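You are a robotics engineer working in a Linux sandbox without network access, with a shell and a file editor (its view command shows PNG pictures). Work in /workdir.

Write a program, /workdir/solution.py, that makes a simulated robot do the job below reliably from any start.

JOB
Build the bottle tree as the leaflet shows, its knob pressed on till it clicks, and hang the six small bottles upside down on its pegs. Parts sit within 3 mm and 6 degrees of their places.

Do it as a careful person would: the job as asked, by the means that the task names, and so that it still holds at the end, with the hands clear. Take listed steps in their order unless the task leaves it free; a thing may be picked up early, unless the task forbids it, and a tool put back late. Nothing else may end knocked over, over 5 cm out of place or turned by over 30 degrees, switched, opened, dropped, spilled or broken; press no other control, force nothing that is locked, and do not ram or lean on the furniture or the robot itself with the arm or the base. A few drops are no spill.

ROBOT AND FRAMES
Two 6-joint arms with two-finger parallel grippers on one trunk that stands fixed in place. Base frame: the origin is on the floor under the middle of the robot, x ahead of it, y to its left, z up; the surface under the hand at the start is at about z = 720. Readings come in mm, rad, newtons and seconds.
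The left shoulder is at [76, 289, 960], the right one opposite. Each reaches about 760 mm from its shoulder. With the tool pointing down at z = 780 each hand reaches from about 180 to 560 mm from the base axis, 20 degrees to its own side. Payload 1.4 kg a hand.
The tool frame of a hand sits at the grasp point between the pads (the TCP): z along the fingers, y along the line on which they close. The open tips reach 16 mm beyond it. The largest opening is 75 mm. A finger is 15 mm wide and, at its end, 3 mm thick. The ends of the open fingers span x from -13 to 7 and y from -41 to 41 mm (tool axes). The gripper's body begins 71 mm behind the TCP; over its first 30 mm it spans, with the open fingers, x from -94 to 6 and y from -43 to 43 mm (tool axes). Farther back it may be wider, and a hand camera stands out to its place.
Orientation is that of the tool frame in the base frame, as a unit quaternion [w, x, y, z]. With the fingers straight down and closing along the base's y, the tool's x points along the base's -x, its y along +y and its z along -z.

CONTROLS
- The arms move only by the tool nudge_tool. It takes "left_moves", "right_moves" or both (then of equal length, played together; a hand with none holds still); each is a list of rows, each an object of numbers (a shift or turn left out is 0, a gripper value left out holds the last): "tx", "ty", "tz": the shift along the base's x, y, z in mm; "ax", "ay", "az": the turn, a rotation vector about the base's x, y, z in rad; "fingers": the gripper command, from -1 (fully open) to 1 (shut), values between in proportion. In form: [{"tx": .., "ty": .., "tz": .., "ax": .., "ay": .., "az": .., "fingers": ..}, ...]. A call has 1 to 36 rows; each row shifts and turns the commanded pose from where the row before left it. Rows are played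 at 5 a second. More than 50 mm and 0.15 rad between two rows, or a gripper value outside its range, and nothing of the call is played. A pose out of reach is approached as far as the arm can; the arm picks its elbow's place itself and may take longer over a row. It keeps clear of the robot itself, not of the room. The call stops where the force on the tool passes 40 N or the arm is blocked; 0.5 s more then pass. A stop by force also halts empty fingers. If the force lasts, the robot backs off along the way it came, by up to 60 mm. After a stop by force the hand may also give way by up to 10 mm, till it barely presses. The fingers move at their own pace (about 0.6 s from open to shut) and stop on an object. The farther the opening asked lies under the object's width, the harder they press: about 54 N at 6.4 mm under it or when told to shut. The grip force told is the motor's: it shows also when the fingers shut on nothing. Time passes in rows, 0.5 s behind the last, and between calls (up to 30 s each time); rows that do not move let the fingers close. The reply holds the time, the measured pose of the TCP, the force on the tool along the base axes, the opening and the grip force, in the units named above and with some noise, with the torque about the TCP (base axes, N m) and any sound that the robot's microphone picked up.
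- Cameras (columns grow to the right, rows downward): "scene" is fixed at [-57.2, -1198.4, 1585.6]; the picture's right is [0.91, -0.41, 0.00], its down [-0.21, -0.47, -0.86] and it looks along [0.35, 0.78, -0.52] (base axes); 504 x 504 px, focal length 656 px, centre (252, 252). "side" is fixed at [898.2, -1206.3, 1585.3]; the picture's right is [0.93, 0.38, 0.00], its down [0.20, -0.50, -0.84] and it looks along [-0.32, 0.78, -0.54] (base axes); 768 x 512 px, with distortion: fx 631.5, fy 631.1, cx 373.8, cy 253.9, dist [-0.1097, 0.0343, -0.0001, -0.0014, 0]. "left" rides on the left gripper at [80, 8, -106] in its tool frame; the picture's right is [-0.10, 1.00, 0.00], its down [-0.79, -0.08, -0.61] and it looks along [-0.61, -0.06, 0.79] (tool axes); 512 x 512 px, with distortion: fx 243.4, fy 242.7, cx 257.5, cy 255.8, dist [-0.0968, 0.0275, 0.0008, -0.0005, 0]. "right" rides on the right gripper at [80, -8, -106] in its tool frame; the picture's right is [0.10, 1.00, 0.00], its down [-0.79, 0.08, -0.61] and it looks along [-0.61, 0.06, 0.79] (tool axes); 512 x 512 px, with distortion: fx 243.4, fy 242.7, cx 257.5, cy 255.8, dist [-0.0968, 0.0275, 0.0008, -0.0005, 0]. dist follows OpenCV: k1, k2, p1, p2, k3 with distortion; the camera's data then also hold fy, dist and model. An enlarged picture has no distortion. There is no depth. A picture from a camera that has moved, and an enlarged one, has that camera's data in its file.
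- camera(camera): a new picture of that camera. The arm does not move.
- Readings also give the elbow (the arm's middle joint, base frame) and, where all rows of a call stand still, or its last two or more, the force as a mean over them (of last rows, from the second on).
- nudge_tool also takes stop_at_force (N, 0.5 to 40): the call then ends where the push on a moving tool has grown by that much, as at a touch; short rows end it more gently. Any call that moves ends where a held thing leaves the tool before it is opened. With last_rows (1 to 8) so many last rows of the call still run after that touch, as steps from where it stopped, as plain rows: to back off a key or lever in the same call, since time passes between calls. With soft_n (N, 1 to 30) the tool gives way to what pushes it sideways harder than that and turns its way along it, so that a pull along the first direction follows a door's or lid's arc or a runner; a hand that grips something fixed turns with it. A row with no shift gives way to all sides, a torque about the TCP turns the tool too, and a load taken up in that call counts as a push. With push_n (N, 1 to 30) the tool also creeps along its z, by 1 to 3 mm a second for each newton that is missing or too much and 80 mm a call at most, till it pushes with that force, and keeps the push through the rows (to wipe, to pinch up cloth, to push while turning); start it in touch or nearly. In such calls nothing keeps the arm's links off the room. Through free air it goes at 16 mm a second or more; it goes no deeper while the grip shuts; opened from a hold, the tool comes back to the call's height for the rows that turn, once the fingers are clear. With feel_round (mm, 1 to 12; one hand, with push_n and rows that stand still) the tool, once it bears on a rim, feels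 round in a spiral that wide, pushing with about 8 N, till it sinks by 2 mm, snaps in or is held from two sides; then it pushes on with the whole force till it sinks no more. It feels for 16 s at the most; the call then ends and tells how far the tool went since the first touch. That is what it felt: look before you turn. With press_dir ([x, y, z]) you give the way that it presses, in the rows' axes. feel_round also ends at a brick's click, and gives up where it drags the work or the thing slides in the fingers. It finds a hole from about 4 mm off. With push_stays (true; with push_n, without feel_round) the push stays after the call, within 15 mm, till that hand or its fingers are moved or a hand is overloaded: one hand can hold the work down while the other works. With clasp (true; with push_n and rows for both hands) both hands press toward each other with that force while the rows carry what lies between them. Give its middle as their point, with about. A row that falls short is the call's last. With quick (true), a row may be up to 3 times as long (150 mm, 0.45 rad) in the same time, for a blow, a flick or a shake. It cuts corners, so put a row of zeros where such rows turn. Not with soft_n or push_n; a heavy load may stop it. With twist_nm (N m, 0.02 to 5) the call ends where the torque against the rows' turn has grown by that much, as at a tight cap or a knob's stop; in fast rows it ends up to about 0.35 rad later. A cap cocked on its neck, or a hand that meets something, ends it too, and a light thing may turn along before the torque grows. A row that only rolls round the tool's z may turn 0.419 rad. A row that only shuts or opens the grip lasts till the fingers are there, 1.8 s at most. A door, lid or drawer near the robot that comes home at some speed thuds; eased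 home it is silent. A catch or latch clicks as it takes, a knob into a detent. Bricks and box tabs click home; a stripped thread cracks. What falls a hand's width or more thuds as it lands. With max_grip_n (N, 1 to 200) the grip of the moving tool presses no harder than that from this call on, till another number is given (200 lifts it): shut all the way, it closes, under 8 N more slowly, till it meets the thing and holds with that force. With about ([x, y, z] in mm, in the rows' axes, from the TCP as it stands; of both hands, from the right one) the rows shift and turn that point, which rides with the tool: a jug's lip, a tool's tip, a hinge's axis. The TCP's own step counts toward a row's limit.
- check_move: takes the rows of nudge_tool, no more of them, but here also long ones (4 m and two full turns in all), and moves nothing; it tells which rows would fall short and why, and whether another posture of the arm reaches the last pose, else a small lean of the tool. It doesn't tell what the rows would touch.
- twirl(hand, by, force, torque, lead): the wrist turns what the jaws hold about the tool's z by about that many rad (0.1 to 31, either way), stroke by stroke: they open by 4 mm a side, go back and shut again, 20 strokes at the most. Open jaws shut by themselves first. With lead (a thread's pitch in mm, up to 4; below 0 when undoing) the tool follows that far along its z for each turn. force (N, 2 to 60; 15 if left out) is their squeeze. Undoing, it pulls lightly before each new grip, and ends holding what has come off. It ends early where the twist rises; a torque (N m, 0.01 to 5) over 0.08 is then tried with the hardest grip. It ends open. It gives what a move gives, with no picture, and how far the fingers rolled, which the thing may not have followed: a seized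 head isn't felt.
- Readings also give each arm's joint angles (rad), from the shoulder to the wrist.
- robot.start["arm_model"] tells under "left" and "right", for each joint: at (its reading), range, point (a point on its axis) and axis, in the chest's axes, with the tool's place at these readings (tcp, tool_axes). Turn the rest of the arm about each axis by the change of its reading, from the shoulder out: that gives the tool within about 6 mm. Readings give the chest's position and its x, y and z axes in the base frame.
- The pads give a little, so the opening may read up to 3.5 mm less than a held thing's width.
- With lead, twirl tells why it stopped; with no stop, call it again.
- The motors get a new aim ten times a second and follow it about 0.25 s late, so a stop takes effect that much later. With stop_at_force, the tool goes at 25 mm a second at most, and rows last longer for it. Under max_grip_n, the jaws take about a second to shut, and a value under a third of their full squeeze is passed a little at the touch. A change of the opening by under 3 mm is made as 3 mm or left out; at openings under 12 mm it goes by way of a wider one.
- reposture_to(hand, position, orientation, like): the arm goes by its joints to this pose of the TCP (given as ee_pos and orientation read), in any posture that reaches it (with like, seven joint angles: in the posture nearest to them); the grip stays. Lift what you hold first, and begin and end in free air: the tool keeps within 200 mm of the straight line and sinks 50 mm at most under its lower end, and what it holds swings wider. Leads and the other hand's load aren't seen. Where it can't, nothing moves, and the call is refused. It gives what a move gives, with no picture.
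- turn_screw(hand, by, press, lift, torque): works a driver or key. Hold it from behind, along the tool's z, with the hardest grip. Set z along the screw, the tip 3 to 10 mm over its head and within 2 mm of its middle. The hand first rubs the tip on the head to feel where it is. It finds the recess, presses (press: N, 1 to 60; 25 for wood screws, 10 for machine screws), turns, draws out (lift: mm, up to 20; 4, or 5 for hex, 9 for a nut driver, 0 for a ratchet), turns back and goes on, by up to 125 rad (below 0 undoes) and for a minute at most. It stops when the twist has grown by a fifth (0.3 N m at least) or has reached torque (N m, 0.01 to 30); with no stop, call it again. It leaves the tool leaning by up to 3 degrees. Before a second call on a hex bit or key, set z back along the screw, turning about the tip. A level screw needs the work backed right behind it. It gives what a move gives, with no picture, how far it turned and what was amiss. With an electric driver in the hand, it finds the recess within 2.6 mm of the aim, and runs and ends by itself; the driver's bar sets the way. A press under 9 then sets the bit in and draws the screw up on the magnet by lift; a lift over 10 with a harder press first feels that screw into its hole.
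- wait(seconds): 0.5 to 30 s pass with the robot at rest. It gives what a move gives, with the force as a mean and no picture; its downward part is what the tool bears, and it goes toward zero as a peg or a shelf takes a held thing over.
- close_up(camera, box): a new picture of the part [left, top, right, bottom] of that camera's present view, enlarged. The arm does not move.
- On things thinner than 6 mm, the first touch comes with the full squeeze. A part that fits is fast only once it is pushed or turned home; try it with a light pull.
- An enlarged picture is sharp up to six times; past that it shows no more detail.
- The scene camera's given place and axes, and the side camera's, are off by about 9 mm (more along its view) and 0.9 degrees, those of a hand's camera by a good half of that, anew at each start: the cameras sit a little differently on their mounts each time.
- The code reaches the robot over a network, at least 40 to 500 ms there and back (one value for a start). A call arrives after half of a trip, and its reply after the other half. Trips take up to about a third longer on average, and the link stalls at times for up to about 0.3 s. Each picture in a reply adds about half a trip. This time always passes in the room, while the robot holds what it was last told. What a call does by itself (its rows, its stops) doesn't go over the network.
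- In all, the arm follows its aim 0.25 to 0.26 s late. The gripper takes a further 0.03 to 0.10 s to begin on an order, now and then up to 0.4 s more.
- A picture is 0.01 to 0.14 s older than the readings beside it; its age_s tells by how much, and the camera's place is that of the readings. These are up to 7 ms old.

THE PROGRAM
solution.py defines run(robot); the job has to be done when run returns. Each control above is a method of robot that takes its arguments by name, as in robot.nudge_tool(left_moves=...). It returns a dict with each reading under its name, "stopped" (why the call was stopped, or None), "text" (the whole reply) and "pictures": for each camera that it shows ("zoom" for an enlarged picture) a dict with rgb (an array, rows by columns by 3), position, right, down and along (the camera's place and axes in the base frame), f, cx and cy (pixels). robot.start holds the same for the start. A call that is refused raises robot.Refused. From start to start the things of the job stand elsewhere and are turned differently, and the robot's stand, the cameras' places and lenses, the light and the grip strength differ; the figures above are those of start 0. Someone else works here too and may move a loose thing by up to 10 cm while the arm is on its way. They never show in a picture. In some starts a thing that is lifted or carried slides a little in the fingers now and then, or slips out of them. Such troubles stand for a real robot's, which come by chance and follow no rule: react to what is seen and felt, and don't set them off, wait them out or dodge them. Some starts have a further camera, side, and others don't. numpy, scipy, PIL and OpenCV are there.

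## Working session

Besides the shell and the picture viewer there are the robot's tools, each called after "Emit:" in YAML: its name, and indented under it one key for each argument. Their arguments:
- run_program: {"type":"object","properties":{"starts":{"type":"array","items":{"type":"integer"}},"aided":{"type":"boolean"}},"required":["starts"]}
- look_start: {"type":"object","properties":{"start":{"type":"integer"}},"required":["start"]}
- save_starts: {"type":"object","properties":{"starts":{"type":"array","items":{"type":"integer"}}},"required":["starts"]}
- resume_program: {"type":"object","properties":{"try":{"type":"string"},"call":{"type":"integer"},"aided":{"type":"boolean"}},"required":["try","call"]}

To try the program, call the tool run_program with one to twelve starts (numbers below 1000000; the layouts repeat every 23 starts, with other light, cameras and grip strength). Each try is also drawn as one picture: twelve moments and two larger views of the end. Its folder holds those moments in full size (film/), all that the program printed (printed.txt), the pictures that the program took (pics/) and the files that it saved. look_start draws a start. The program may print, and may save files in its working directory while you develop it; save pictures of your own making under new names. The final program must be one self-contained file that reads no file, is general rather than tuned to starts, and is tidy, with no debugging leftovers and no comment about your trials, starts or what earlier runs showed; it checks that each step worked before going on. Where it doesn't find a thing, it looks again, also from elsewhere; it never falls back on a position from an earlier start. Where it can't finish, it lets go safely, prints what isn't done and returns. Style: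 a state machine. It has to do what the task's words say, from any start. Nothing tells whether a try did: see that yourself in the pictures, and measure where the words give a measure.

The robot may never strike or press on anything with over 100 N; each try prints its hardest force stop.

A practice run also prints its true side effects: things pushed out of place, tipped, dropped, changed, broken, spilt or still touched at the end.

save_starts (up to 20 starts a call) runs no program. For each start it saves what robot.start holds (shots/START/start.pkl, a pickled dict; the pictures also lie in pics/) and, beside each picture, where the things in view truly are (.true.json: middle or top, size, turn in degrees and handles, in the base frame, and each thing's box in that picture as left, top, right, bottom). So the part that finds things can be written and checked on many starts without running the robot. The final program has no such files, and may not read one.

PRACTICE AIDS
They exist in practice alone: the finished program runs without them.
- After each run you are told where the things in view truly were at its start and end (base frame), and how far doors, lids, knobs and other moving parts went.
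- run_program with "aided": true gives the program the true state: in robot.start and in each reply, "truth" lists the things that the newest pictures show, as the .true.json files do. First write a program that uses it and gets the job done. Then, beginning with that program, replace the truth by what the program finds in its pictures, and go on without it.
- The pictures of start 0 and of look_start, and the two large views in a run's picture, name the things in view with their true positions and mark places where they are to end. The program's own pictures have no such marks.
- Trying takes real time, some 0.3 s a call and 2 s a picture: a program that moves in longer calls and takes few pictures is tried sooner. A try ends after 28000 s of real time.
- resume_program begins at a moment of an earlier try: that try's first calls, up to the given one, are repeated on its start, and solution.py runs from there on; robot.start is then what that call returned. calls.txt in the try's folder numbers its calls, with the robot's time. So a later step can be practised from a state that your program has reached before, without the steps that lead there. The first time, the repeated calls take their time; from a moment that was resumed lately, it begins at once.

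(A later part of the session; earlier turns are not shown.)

```bash
cd /workdir && cat src/6_arms.py; sed -n '/^def joints_for/,/^def [a-z_]*(.*):$/p' src/1_geometry.py; grep -nE "^(SHOULDER|JOINT_|UPPER|FORE|LINK|TOOL)" src/1_geometry.py
```

```text
# ----------------------------------------------------------------------------------------- arms

class Setback(Exception):
    """A step did not go as planned; the weight tells how much of the job's patience that uses up."""

    def __init__(self, text, weight=1):
        super().__init__(text)
        self.weight = weight


ROW_KEYS = ('tx', 'ty', 'tz', 'ax', 'ay', 'az')
ROW_LIMIT, ROWS_A_CALL = (49.0, 0.148), 36
BRISK, CAREFUL, SLOW = (42.0, 0.125), (18.0, 0.08), (7.0, 0.04)
STIFFNESS = np.array([80.0, 80.0, 80.0, 10.0, 10.0, 10.0])
FRICTION = np.array([0.0, 0.16, 0.16, 0.055, 0.06, 0.075])
IDLE_BAND = np.array([0.0075, 0.0085, 0.0085, 0.022, 0.0185, 0.018])
SWING = np.array([0.001, 0.003, 0.008, 0.005, 0.001, 0.001])
STEP_SCATTER = np.array([0.0025, 0.006, 0.007, 0.007, 0.004, 0.004])
BACKLASH, ASTRAY = 0.0023, 0.075
JOINT_SETS = (np.arange(64)[:, None] >> np.arange(6)) % 2


def tool_steps(hand, path):
    """Shift and turn of the tool, in the base's axes, between neighbours on a path of joint angles."""
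    T = tool_pose(hand, path)
    turns = Rotation.from_matrix(T[1:, :3, :3] @ np.swapaxes(T[:-1, :3, :3], 1, 2)).as_rotvec()
    return np.hstack([np.diff(T[:, :3, 3], axis=0), turns])


def duration(steps, speed):
    return np.maximum(norm(steps[:, :3]) / speed[0], norm(steps[:, 3:]) / speed[1])


def paced(hand, corners, speed):
    """A point for each row along a path through the corners, easing in and out."""
    path = np.vstack([np.linspace(a, b, 12) for a, b in zip(corners, corners[1:])])
    rows = np.maximum(duration(tool_steps(hand, path), speed), np.abs(np.diff(path, axis=0)).max(1) / 0.16)
    along = np.r_[0, np.cumsum(rows + 1e-9)]
    count = np.arange(1, int(along[-1]) + 4)
    pace = np.cumsum(np.minimum(np.minimum(count, count[::-1]) / 2.5, 1))
    return np.column_stack([np.interp(pace / pace[-1] * along[-1], along, joint) for joint in path.T])


class Arm:
    """One arm in the joint angles of its readings.

    A joint comes to rest short of its aim, by a droop and by a friction band against its way,
    which is narrower after a sudden step. Both are learned from the moves and added to the aims.
    """

    def __init__(self, arms, hand):
        self.arms, self.hand = arms, hand
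        self.q = joints_for(hand, read_pose(hand, arms.reply))[0]
        self.aim, self.aim_known = self.q, False
        self.sense, self.droop, self.droop_here = np.zeros((3, 6))
        self.band, self.load = IDLE_BAND, 0.0

    @property
    def opening(self):
        return self.arms.reply[self.hand + '_gripper_width']

    @property
    def grip(self):
        return self.arms.reply[self.hand + '_grip_force']

    def read(self, tool):
        q = joints_for(self.hand, tool)[0]
        self.sense = np.clip(self.sense + (q - self.q) / BACKLASH, -1, 1)
        self.q = q

    def push_aims(self, q, force, point):
        """What to add to the aims for a force in N at a point."""
        return np.r_[force, np.cross(point, force)] @ joint_steps(self.hand, q) / 1000 / STIFFNESS

    def local_droop(self, q):
        return self.droop_here * np.exp(-np.abs(q - self.q).max() / 0.3)

    def aims_for(self, q, way):
        """The aims that bring the joints to rest at q when they come that way, from -1 to 1."""
        band = self.band + FRICTION * np.abs(gravity_torques(self.hand, q, self.load)) / STIFFNESS
        lift = self.push_aims(q, 9.81 * self.load * UP, tool_pose(self.hand, q)[:3, 3])
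        return q + self.droop + self.local_droop(q) + way * band + lift

    def play(self, aims, opening=None):
        """Sends the aims as rows."""
        rows = []
        for aim in np.clip(aims, JOINT_LOW, JOINT_HIGH):
            count = 1
            while duration(steps := tool_steps(self.hand, np.linspace(self.aim, aim, count + 1)), ROW_LIMIT).max() > 1:
                count += 1
            rows += [dict(zip(ROW_KEYS, map(float, step))) for step in steps]
            self.aim = aim
        if opening is not None:
            rows[0]['fingers'] = float(1 - 2 * opening / OPEN)
        self.aim_known = False
        for first in range(0, len(rows), ROWS_A_CALL):
            self.arms.call('nudge_tool', **{self.hand + '_moves': rows[first:first + ROWS_A_CALL]})
        self.aim_known = True

    def follow(self, path, opening=None, free=True, extra=0):
        """Moves through the points of a path, one a row; extra is added to their aims."""
        way = np.clip((path[min(2, len(path) - 1)] - self.q) / 0.001, -1, 1)
        aims = [self.aims_for(self.q, 0.8 * way)]
        for before, q, more in zip([self.q, *path], path, np.broadcast_to(extra, np.shape(path))):
            way = np.clip(way + (q - before) / 0.001, -1, 1)
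            aims.append(self.aims_for(q, way) + more - way * SWING * (len(path) == 1))
        far = np.abs(path - self.q).max() > 0.05
        self.droop_here = self.local_droop(path[-1])
        self.play(aims, opening)
        if free and np.abs(path[-1] - self.q).max() > ASTRAY:
            self.aim_known = False
            raise Setback(f'the {self.hand} arm did not get where it was sent')
        if free:
            short = np.clip(path[-1] - self.q, -0.02, 0.02) * (np.abs(way) == 1)
            self.droop, self.droop_here = self.droop + 0.04 * short, self.droop_here + 0.25 * short
            self.band = np.clip(self.band + 0.05 * short * way, 0.3 * IDLE_BAND, 2.5 * IDLE_BAND)
            if far:
                self.sense = np.where(np.abs(way) == 1, way, self.sense)
                self.arms.report()

    def relax(self):
        """Takes off whatever force the aims put on the work."""
        self.play(np.linspace(self.aim, self.aims_for(self.q, 0), 3)[1:])

    def set_fingers(self, opening):
        """Returns when the fingers are there, or have stopped on something."""
        self.play([self.aim], opening)
        for _ in range(3):
            before = self.opening
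            if abs(before - opening) < 2 or (before > opening and self.grip > 20):
                break
            self.play([self.aim])
            if abs(self.opening - before) < 0.5:
                break

    def jump_to(self, q):
        """Goes to q by the robot's own motion, after which the aim is known again."""
        aim = np.clip(self.aims_for(q, 0), JOINT_LOW, JOINT_HIGH)
        T = tool_pose(self.hand, aim)
        x, y, z, w = map(float, Rotation.from_matrix(T[:3, :3]).as_quat())
        self.aim_known = True
        self.arms.call('reposture_to', hand=self.hand, position=T[:3, 3].tolist(), orientation=[w, x, y, z])
        self.aim = aim


class Arms(dict):
    """Both arms, the last reply of the robot, and the belief that follows its readings."""

    def __init__(self, robot):
        super().__init__()
        self.robot, self.reply, self.heard = robot, robot.start, ''
        self.update({hand: Arm(self, hand) for hand in SIDE})
        self.belief = Belief(self.postures())

    def call(self, control, **arguments):
        """Makes a move. A stop sets the aims of both arms to about where they are, and raises a Setback."""
        try:
            self.reply = getattr(self.robot, control)(**arguments)
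        except self.robot.Refused as refusal:
            raise Setback(f'the robot refused a move: {refusal}') from refusal
        self.heard += str(self.reply.get('heard') or '')
        for hand, arm in self.items():
            arm.read(read_pose(hand, self.reply))
        self.report()
        if stop := self.reply['stopped'] or next((key for key in self.reply if 'out of reach' in key), None):
            for arm in self.values():
                arm.aim, arm.aim_known = arm.q, False
            raise Setback(f'a move was cut short ({stop})')

    def postures(self):
        return {hand: Posture(arm.q, arm.sense, arm.opening, arm.load) for hand, arm in self.items()}

    def report(self):
        self.belief.visit(self.postures())


class Motion:
    """Moves the arms to true poses, as far as the belief knows them."""

    def __init__(self, arms, planner):
        self.arms, self.belief, self.planner = arms, arms.belief, planner

    def as_read(self, hand, path):
        """What the joints will read along a path of true angles."""
        arm, belief = self.arms[hand], self.belief
        sense, result = arm.sense, []
        for before, q in zip([belief.joints[hand], *path], path):
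            sense = np.clip(sense + (q - before) / BACKLASH, -1, 1)
            result.append(q - belief.error_terms(hand, Posture(q, sense, 0, arm.load)) @ belief.errors[hand])
        return np.array(result)

    @staticmethod
    def joints(hand, poses):
        q, room = joints_for(hand, poses)
        if np.min(room) < -0.06:
            raise Setback(f'the {hand} hand cannot reach there')
        return q

    def travel(self, hand, goal, opening=None):
        arm = self.arms[hand]
        corners = self.planner.way(hand, goal, opening or arm.opening)
        arm.follow(self.as_read(hand, paced(hand, corners, BRISK)), opening)

    def park(self, hand):
        rest = self.planner.rest(hand)
        if np.abs(self.belief.joints[hand] - rest).max() > 0.1:
            self.travel(hand, rest)

    def sweep(self, hand, poses, speed, free=True):
        corners = np.vstack([self.belief.joints[hand], self.joints(hand, poses)])
        self.arms[hand].follow(self.as_read(hand, paced(hand, corners, speed)), free=free)

    def slide(self, hand, goal, speed, free=True):
        """Moves the tool to a pose in a straight line."""
        start = self.belief.pose(hand)
        step = step_of_pose(inverse(start) @ goal)
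        self.sweep(hand, start @ pose_of_step(np.outer(np.linspace(0.2, 1, 5), step)), speed, free)

    def effects(self, hand, frame):
        """How each joint moves a frame that rides on the tool, as a small step in that frame."""
        return adjoint(inverse(self.belief.pose(hand) @ frame)) @ joint_steps(hand, self.belief.joints[hand])

    def trim(self, hand, goal, frame, weights, enough):
        """Nudges a frame that rides on the tool onto a goal, with the joints that step most surely."""
        for attempt in range(6):
            error = weights * step_of_pose(inverse(self.belief.pose(hand) @ frame) @ goal)
            effects = weights[:, None] * self.effects(hand, frame)
            moves = (np.linalg.pinv(effects * JOINT_SETS[:, None], 1e-3) @ error) * JOINT_SETS
            misses = norm(error - moves @ effects.T) ** 2 + 0.5 * JOINT_SETS @ (STEP_SCATTER * norm(effects.T)) ** 2
            move = moves[(misses + 100 * norm(moves) ** 2).argmin()]
            if norm(error) < enough * (1 + 0.12 * attempt) or not move.any():
                break
            self.arms[hand].follow(self.as_read(hand, [self.belief.joints[hand] + move]))

    def press(self, hand, poses, frame, force):
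        """Takes the tool through poses, one a row, while a frame on it bears on the work with a force."""
        arm = self.arms[hand]
        path = self.as_read(hand, self.joints(hand, poses))
        shares = ramp(np.arange(1, len(path) + 1), 0, 2 + norm(force) / 6)
        arm.follow(path, free=False, extra=[arm.push_aims(q, share * force, (tool_pose(hand, q) @ frame)[:3, 3])
                                            for q, share in zip(path, shares)])
        arm.relax()
def joints_for(hand, T):
    """Joint angles for tool poses, and the room they leave (below zero: out of reach)."""
    wrist = T[..., :3, 3] - T[..., :3, :3] @ WRIST_TO_TCP - SHOULDER[hand]
    base = np.arctan2(wrist[..., 1], wrist[..., 0])
    M = spin(2, -base)[..., :3, :3] @ T[..., :3, :3] @ TOOL[:3, :3].T
    pitch = np.arctan2(-M[..., 2, 0], M[..., 0, 0])
    out = norm(wrist[..., :2]) - SHOULDER_LINK - WRIST_LINK * np.cos(pitch)
    high = wrist[..., 2] + WRIST_LINK * np.sin(pitch)
    fore = norm(FOREARM)
    stretch = (out ** 2 + high ** 2 - UPPER_ARM ** 2 - fore ** 2) / (2 * UPPER_ARM * fore)
    bend = np.arccos(np.clip(stretch, -1, 1))
    lift = np.arctan2(out, high) - np.arctan2(fore * np.sin(bend), UPPER_ARM + fore * np.cos(bend))
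    elbow = bend - np.arctan2(FOREARM[0], FOREARM[2])
    q = np.stack([base, lift, elbow, pitch - lift - elbow, np.arcsin(np.clip(M[..., 1, 0], -1, 1)),
                  np.arctan2(-M[..., 1, 2], M[..., 1, 1])], -1)
    return q, np.minimum(np.minimum(q - JOINT_LOW, JOINT_HIGH - q).min(-1), bend - 0.25)


def joint_steps(hand, q):
102:SHOULDER = {hand: np.array([60.0, 300.0 * side, 960.0]) for hand, side in SIDE.items()}
103:SHOULDER_LINK, UPPER_ARM, WRIST_LINK = 20.0, 264.0, 74.0
104:FOREARM = np.array([245.0, 0.0, 60.0])
106:TOOL = spin(1, np.pi / 2) @ shift(*WRIST_TO_TCP)
107:JOINT_AXES = (2, 1, 1, 1, 2, 0)
108:JOINT_LOW = np.array([-2.58, -1.535, -1.2, -1.535, -1.535, -2.059])
109:JOINT_HIGH = np.array([2.58, 2.059, 1.483, 1.535, 1.535, 2.059])
110:LINK_MASSES = ((0.0, (0, 0, 0)), (1.2, (0, 0, 132)), (1.0, (130, 0, 55)), (0.45, (60, 0, 50)),
```

```bash
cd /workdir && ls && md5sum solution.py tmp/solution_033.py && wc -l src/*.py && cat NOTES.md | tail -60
```

```text
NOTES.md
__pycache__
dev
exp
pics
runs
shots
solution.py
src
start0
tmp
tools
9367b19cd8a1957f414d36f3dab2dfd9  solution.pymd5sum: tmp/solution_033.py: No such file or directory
```

```bash
cd /workdir && cat src/6_arms.py
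```

```text
# ----------------------------------------------------------------------------------------- arms

class Setback(Exception):
    """A step did not go as planned; the weight tells how much of the job's patience that uses up."""

    def __init__(self, text, weight=1):
        super().__init__(text)
        self.weight = weight


ROW_KEYS = ('tx', 'ty', 'tz', 'ax', 'ay', 'az')
ROW_LIMIT, ROWS_A_CALL = (49.0, 0.148), 36
BRISK, CAREFUL, SLOW = (42.0, 0.125), (18.0, 0.08), (7.0, 0.04)
STIFFNESS = np.array([80.0, 80.0, 80.0, 10.0, 10.0, 10.0])
FRICTION = np.array([0.0, 0.16, 0.16, 0.055, 0.06, 0.075])
IDLE_BAND = np.array([0.0075, 0.0085, 0.0085, 0.022, 0.0185, 0.018])
SWING = np.array([0.001, 0.003, 0.008, 0.005, 0.001, 0.001])
STEP_SCATTER = np.array([0.0025, 0.006, 0.007, 0.007, 0.004, 0.004])
BACKLASH, ASTRAY = 0.0023, 0.075
JOINT_SETS = (np.arange(64)[:, None] >> np.arange(6)) % 2


def tool_steps(hand, path):
    """Shift and turn of the tool, in the base's axes, between neighbours on a path of joint angles."""
    T = tool_pose(hand, path)
    turns = Rotation.from_matrix(T[1:, :3, :3] @ np.swapaxes(T[:-1, :3, :3], 1, 2)).as_rotvec()
    return np.hstack([np.diff(T[:, :3, 3], axis=0), turns])


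def duration(steps, speed):
    return np.maximum(norm(steps[:, :3]) / speed[0], norm(steps[:, 3:]) / speed[1])


def paced(hand, corners, speed):
    """A point for each row along a path through the corners, easing in and out."""
    path = np.vstack([np.linspace(a, b, 12) for a, b in zip(corners, corners[1:])])
    rows = np.maximum(duration(tool_steps(hand, path), speed), np.abs(np.diff(path, axis=0)).max(1) / 0.16)
    along = np.r_[0, np.cumsum(rows + 1e-9)]
    count = np.arange(1, int(along[-1]) + 4)
    pace = np.cumsum(np.minimum(np.minimum(count, count[::-1]) / 2.5, 1))
    return np.column_stack([np.interp(pace / pace[-1] * along[-1], along, joint) for joint in path.T])


class Arm:
    """One arm in the joint angles of its readings.

    A joint comes to rest short of its aim, by a droop and by a friction band against its way,
    which is narrower after a sudden step. Both are learned from the moves and added to the aims.
    """

    def __init__(self, arms, hand):
        self.arms, self.hand = arms, hand
        self.q = joints_for(hand, read_pose(hand, arms.reply))[0]
        self.aim, self.aim_known = self.q, False
        self.sense, self.droop, self.droop_here = np.zeros((3, 6))
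        self.band, self.load = IDLE_BAND, 0.0

    @property
    def opening(self):
        return self.arms.reply[self.hand + '_gripper_width']

    @property
    def grip(self):
        return self.arms.reply[self.hand + '_grip_force']

    def read(self, tool):
        q = joints_for(self.hand, tool)[0]
        self.sense = np.clip(self.sense + (q - self.q) / BACKLASH, -1, 1)
        self.q = q

    def push_aims(self, q, force, point):
        """What to add to the aims for a force in N at a point."""
        return np.r_[force, np.cross(point, force)] @ joint_steps(self.hand, q) / 1000 / STIFFNESS

    def local_droop(self, q):
        return self.droop_here * np.exp(-np.abs(q - self.q).max() / 0.3)

    def aims_for(self, q, way):
        """The aims that bring the joints to rest at q when they come that way, from -1 to 1."""
        band = self.band + FRICTION * np.abs(gravity_torques(self.hand, q, self.load)) / STIFFNESS
        lift = self.push_aims(q, 9.81 * self.load * UP, tool_pose(self.hand, q)[:3, 3])
        return q + self.droop + self.local_droop(q) + way * band + lift

    def play(self, aims, opening=None):
        """Sends the aims as rows."""
        rows = []
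        for aim in np.clip(aims, JOINT_LOW, JOINT_HIGH):
            count = 1
            while duration(steps := tool_steps(self.hand, np.linspace(self.aim, aim, count + 1)), ROW_LIMIT).max() > 1:
                count += 1
            rows += [dict(zip(ROW_KEYS, map(float, step))) for step in steps]
            self.aim = aim
        if opening is not None:
            rows[0]['fingers'] = float(1 - 2 * opening / OPEN)
        self.aim_known = False
        for first in range(0, len(rows), ROWS_A_CALL):
            self.arms.call('nudge_tool', **{self.hand + '_moves': rows[first:first + ROWS_A_CALL]})
        self.aim_known = True

    def follow(self, path, opening=None, free=True, extra=0):
        """Moves through the points of a path, one a row; extra is added to their aims."""
        way = np.clip((path[min(2, len(path) - 1)] - self.q) / 0.001, -1, 1)
        aims = [self.aims_for(self.q, 0.8 * way)]
        for before, q, more in zip([self.q, *path], path, np.broadcast_to(extra, np.shape(path))):
            way = np.clip(way + (q - before) / 0.001, -1, 1)
            aims.append(self.aims_for(q, way) + more - way * SWING * (len(path) == 1))
        far = np.abs(path - self.q).max() > 0.05
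        self.droop_here = self.local_droop(path[-1])
        self.play(aims, opening)
        if free and np.abs(path[-1] - self.q).max() > ASTRAY:
            self.aim_known = False
            raise Setback(f'the {self.hand} arm did not get where it was sent')
        if free:
            short = np.clip(path[-1] - self.q, -0.02, 0.02) * (np.abs(way) == 1)
            self.droop, self.droop_here = self.droop + 0.04 * short, self.droop_here + 0.25 * short
            self.band = np.clip(self.band + 0.05 * short * way, 0.3 * IDLE_BAND, 2.5 * IDLE_BAND)
            if far:
                self.sense = np.where(np.abs(way) == 1, way, self.sense)
                self.arms.report()

    def relax(self):
        """Takes off whatever force the aims put on the work."""
        self.play(np.linspace(self.aim, self.aims_for(self.q, 0), 3)[1:])

    def set_fingers(self, opening):
        """Returns when the fingers are there, or have stopped on something."""
        self.play([self.aim], opening)
        for _ in range(3):
            before = self.opening
            if abs(before - opening) < 2 or (before > opening and self.grip > 20):
                break
            self.play([self.aim])
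            if abs(self.opening - before) < 0.5:
                break

    def jump_to(self, q):
        """Goes to q by the robot's own motion, after which the aim is known again."""
        aim = np.clip(self.aims_for(q, 0), JOINT_LOW, JOINT_HIGH)
        T = tool_pose(self.hand, aim)
        x, y, z, w = map(float, Rotation.from_matrix(T[:3, :3]).as_quat())
        self.aim_known = True
        self.arms.call('reposture_to', hand=self.hand, position=T[:3, 3].tolist(), orientation=[w, x, y, z])
        self.aim = aim


class Arms(dict):
    """Both arms, the last reply of the robot, and the belief that follows its readings."""

    def __init__(self, robot):
        super().__init__()
        self.robot, self.reply, self.heard = robot, robot.start, ''
        self.update({hand: Arm(self, hand) for hand in SIDE})
        self.belief = Belief(self.postures())

    def call(self, control, **arguments):
        """Makes a move. A stop sets the aims of both arms to about where they are, and raises a Setback."""
        try:
            self.reply = getattr(self.robot, control)(**arguments)
        except self.robot.Refused as refusal:
            raise Setback(f'the robot refused a move: {refusal}') from refusal
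        self.heard += str(self.reply.get('heard') or '')
        for hand, arm in self.items():
            arm.read(read_pose(hand, self.reply))
        self.report()
        if stop := self.reply['stopped'] or next((key for key in self.reply if 'out of reach' in key), None):
            for arm in self.values():
                arm.aim, arm.aim_known = arm.q, False
            raise Setback(f'a move was cut short ({stop})')

    def postures(self):
        return {hand: Posture(arm.q, arm.sense, arm.opening, arm.load) for hand, arm in self.items()}

    def report(self):
        self.belief.visit(self.postures())


class Motion:
    """Moves the arms to true poses, as far as the belief knows them."""

    def __init__(self, arms, planner):
        self.arms, self.belief, self.planner = arms, arms.belief, planner

    def as_read(self, hand, path):
        """What the joints will read along a path of true angles."""
        arm, belief = self.arms[hand], self.belief
        sense, result = arm.sense, []
        for before, q in zip([belief.joints[hand], *path], path):
            sense = np.clip(sense + (q - before) / BACKLASH, -1, 1)
            result.append(q - belief.error_terms(hand, Posture(q, sense, 0, arm.load)) @ belief.errors[hand])
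        return np.array(result)

    @staticmethod
    def joints(hand, poses):
        q, room = joints_for(hand, poses)
        if np.min(room) < -0.06:
            raise Setback(f'the {hand} hand cannot reach there')
        return q

    def travel(self, hand, goal, opening=None):
        arm = self.arms[hand]
        corners = self.planner.way(hand, goal, opening or arm.opening)
        arm.follow(self.as_read(hand, paced(hand, corners, BRISK)), opening)

    def park(self, hand):
        rest = self.planner.rest(hand)
        if np.abs(self.belief.joints[hand] - rest).max() > 0.1:
            self.travel(hand, rest)

    def sweep(self, hand, poses, speed, free=True):
        corners = np.vstack([self.belief.joints[hand], self.joints(hand, poses)])
        self.arms[hand].follow(self.as_read(hand, paced(hand, corners, speed)), free=free)

    def slide(self, hand, goal, speed, free=True):
        """Moves the tool to a pose in a straight line."""
        start = self.belief.pose(hand)
        step = step_of_pose(inverse(start) @ goal)
        self.sweep(hand, start @ pose_of_step(np.outer(np.linspace(0.2, 1, 5), step)), speed, free)

    def effects(self, hand, frame):
        """How each joint moves a frame that rides on the tool, as a small step in that frame."""
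        return adjoint(inverse(self.belief.pose(hand) @ frame)) @ joint_steps(hand, self.belief.joints[hand])

    def trim(self, hand, goal, frame, weights, enough):
        """Nudges a frame that rides on the tool onto a goal, with the joints that step most surely."""
        for attempt in range(6):
            error = weights * step_of_pose(inverse(self.belief.pose(hand) @ frame) @ goal)
            effects = weights[:, None] * self.effects(hand, frame)
            moves = (np.linalg.pinv(effects * JOINT_SETS[:, None], 1e-3) @ error) * JOINT_SETS
            misses = norm(error - moves @ effects.T) ** 2 + 0.5 * JOINT_SETS @ (STEP_SCATTER * norm(effects.T)) ** 2
            move = moves[(misses + 100 * norm(moves) ** 2).argmin()]
            if norm(error) < enough * (1 + 0.12 * attempt) or not move.any():
                break
            self.arms[hand].follow(self.as_read(hand, [self.belief.joints[hand] + move]))

    def press(self, hand, poses, frame, force):
        """Takes the tool through poses, one a row, while a frame on it bears on the work with a force."""
        arm = self.arms[hand]
        path = self.as_read(hand, self.joints(hand, poses))
        shares = ramp(np.arange(1, len(path) + 1), 0, 2 + norm(force) / 6)
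        arm.follow(path, free=False, extra=[arm.push_aims(q, share * force, (tool_pose(hand, q) @ frame)[:3, 3])
                                            for q, share in zip(path, shares)])
        arm.relax()
```

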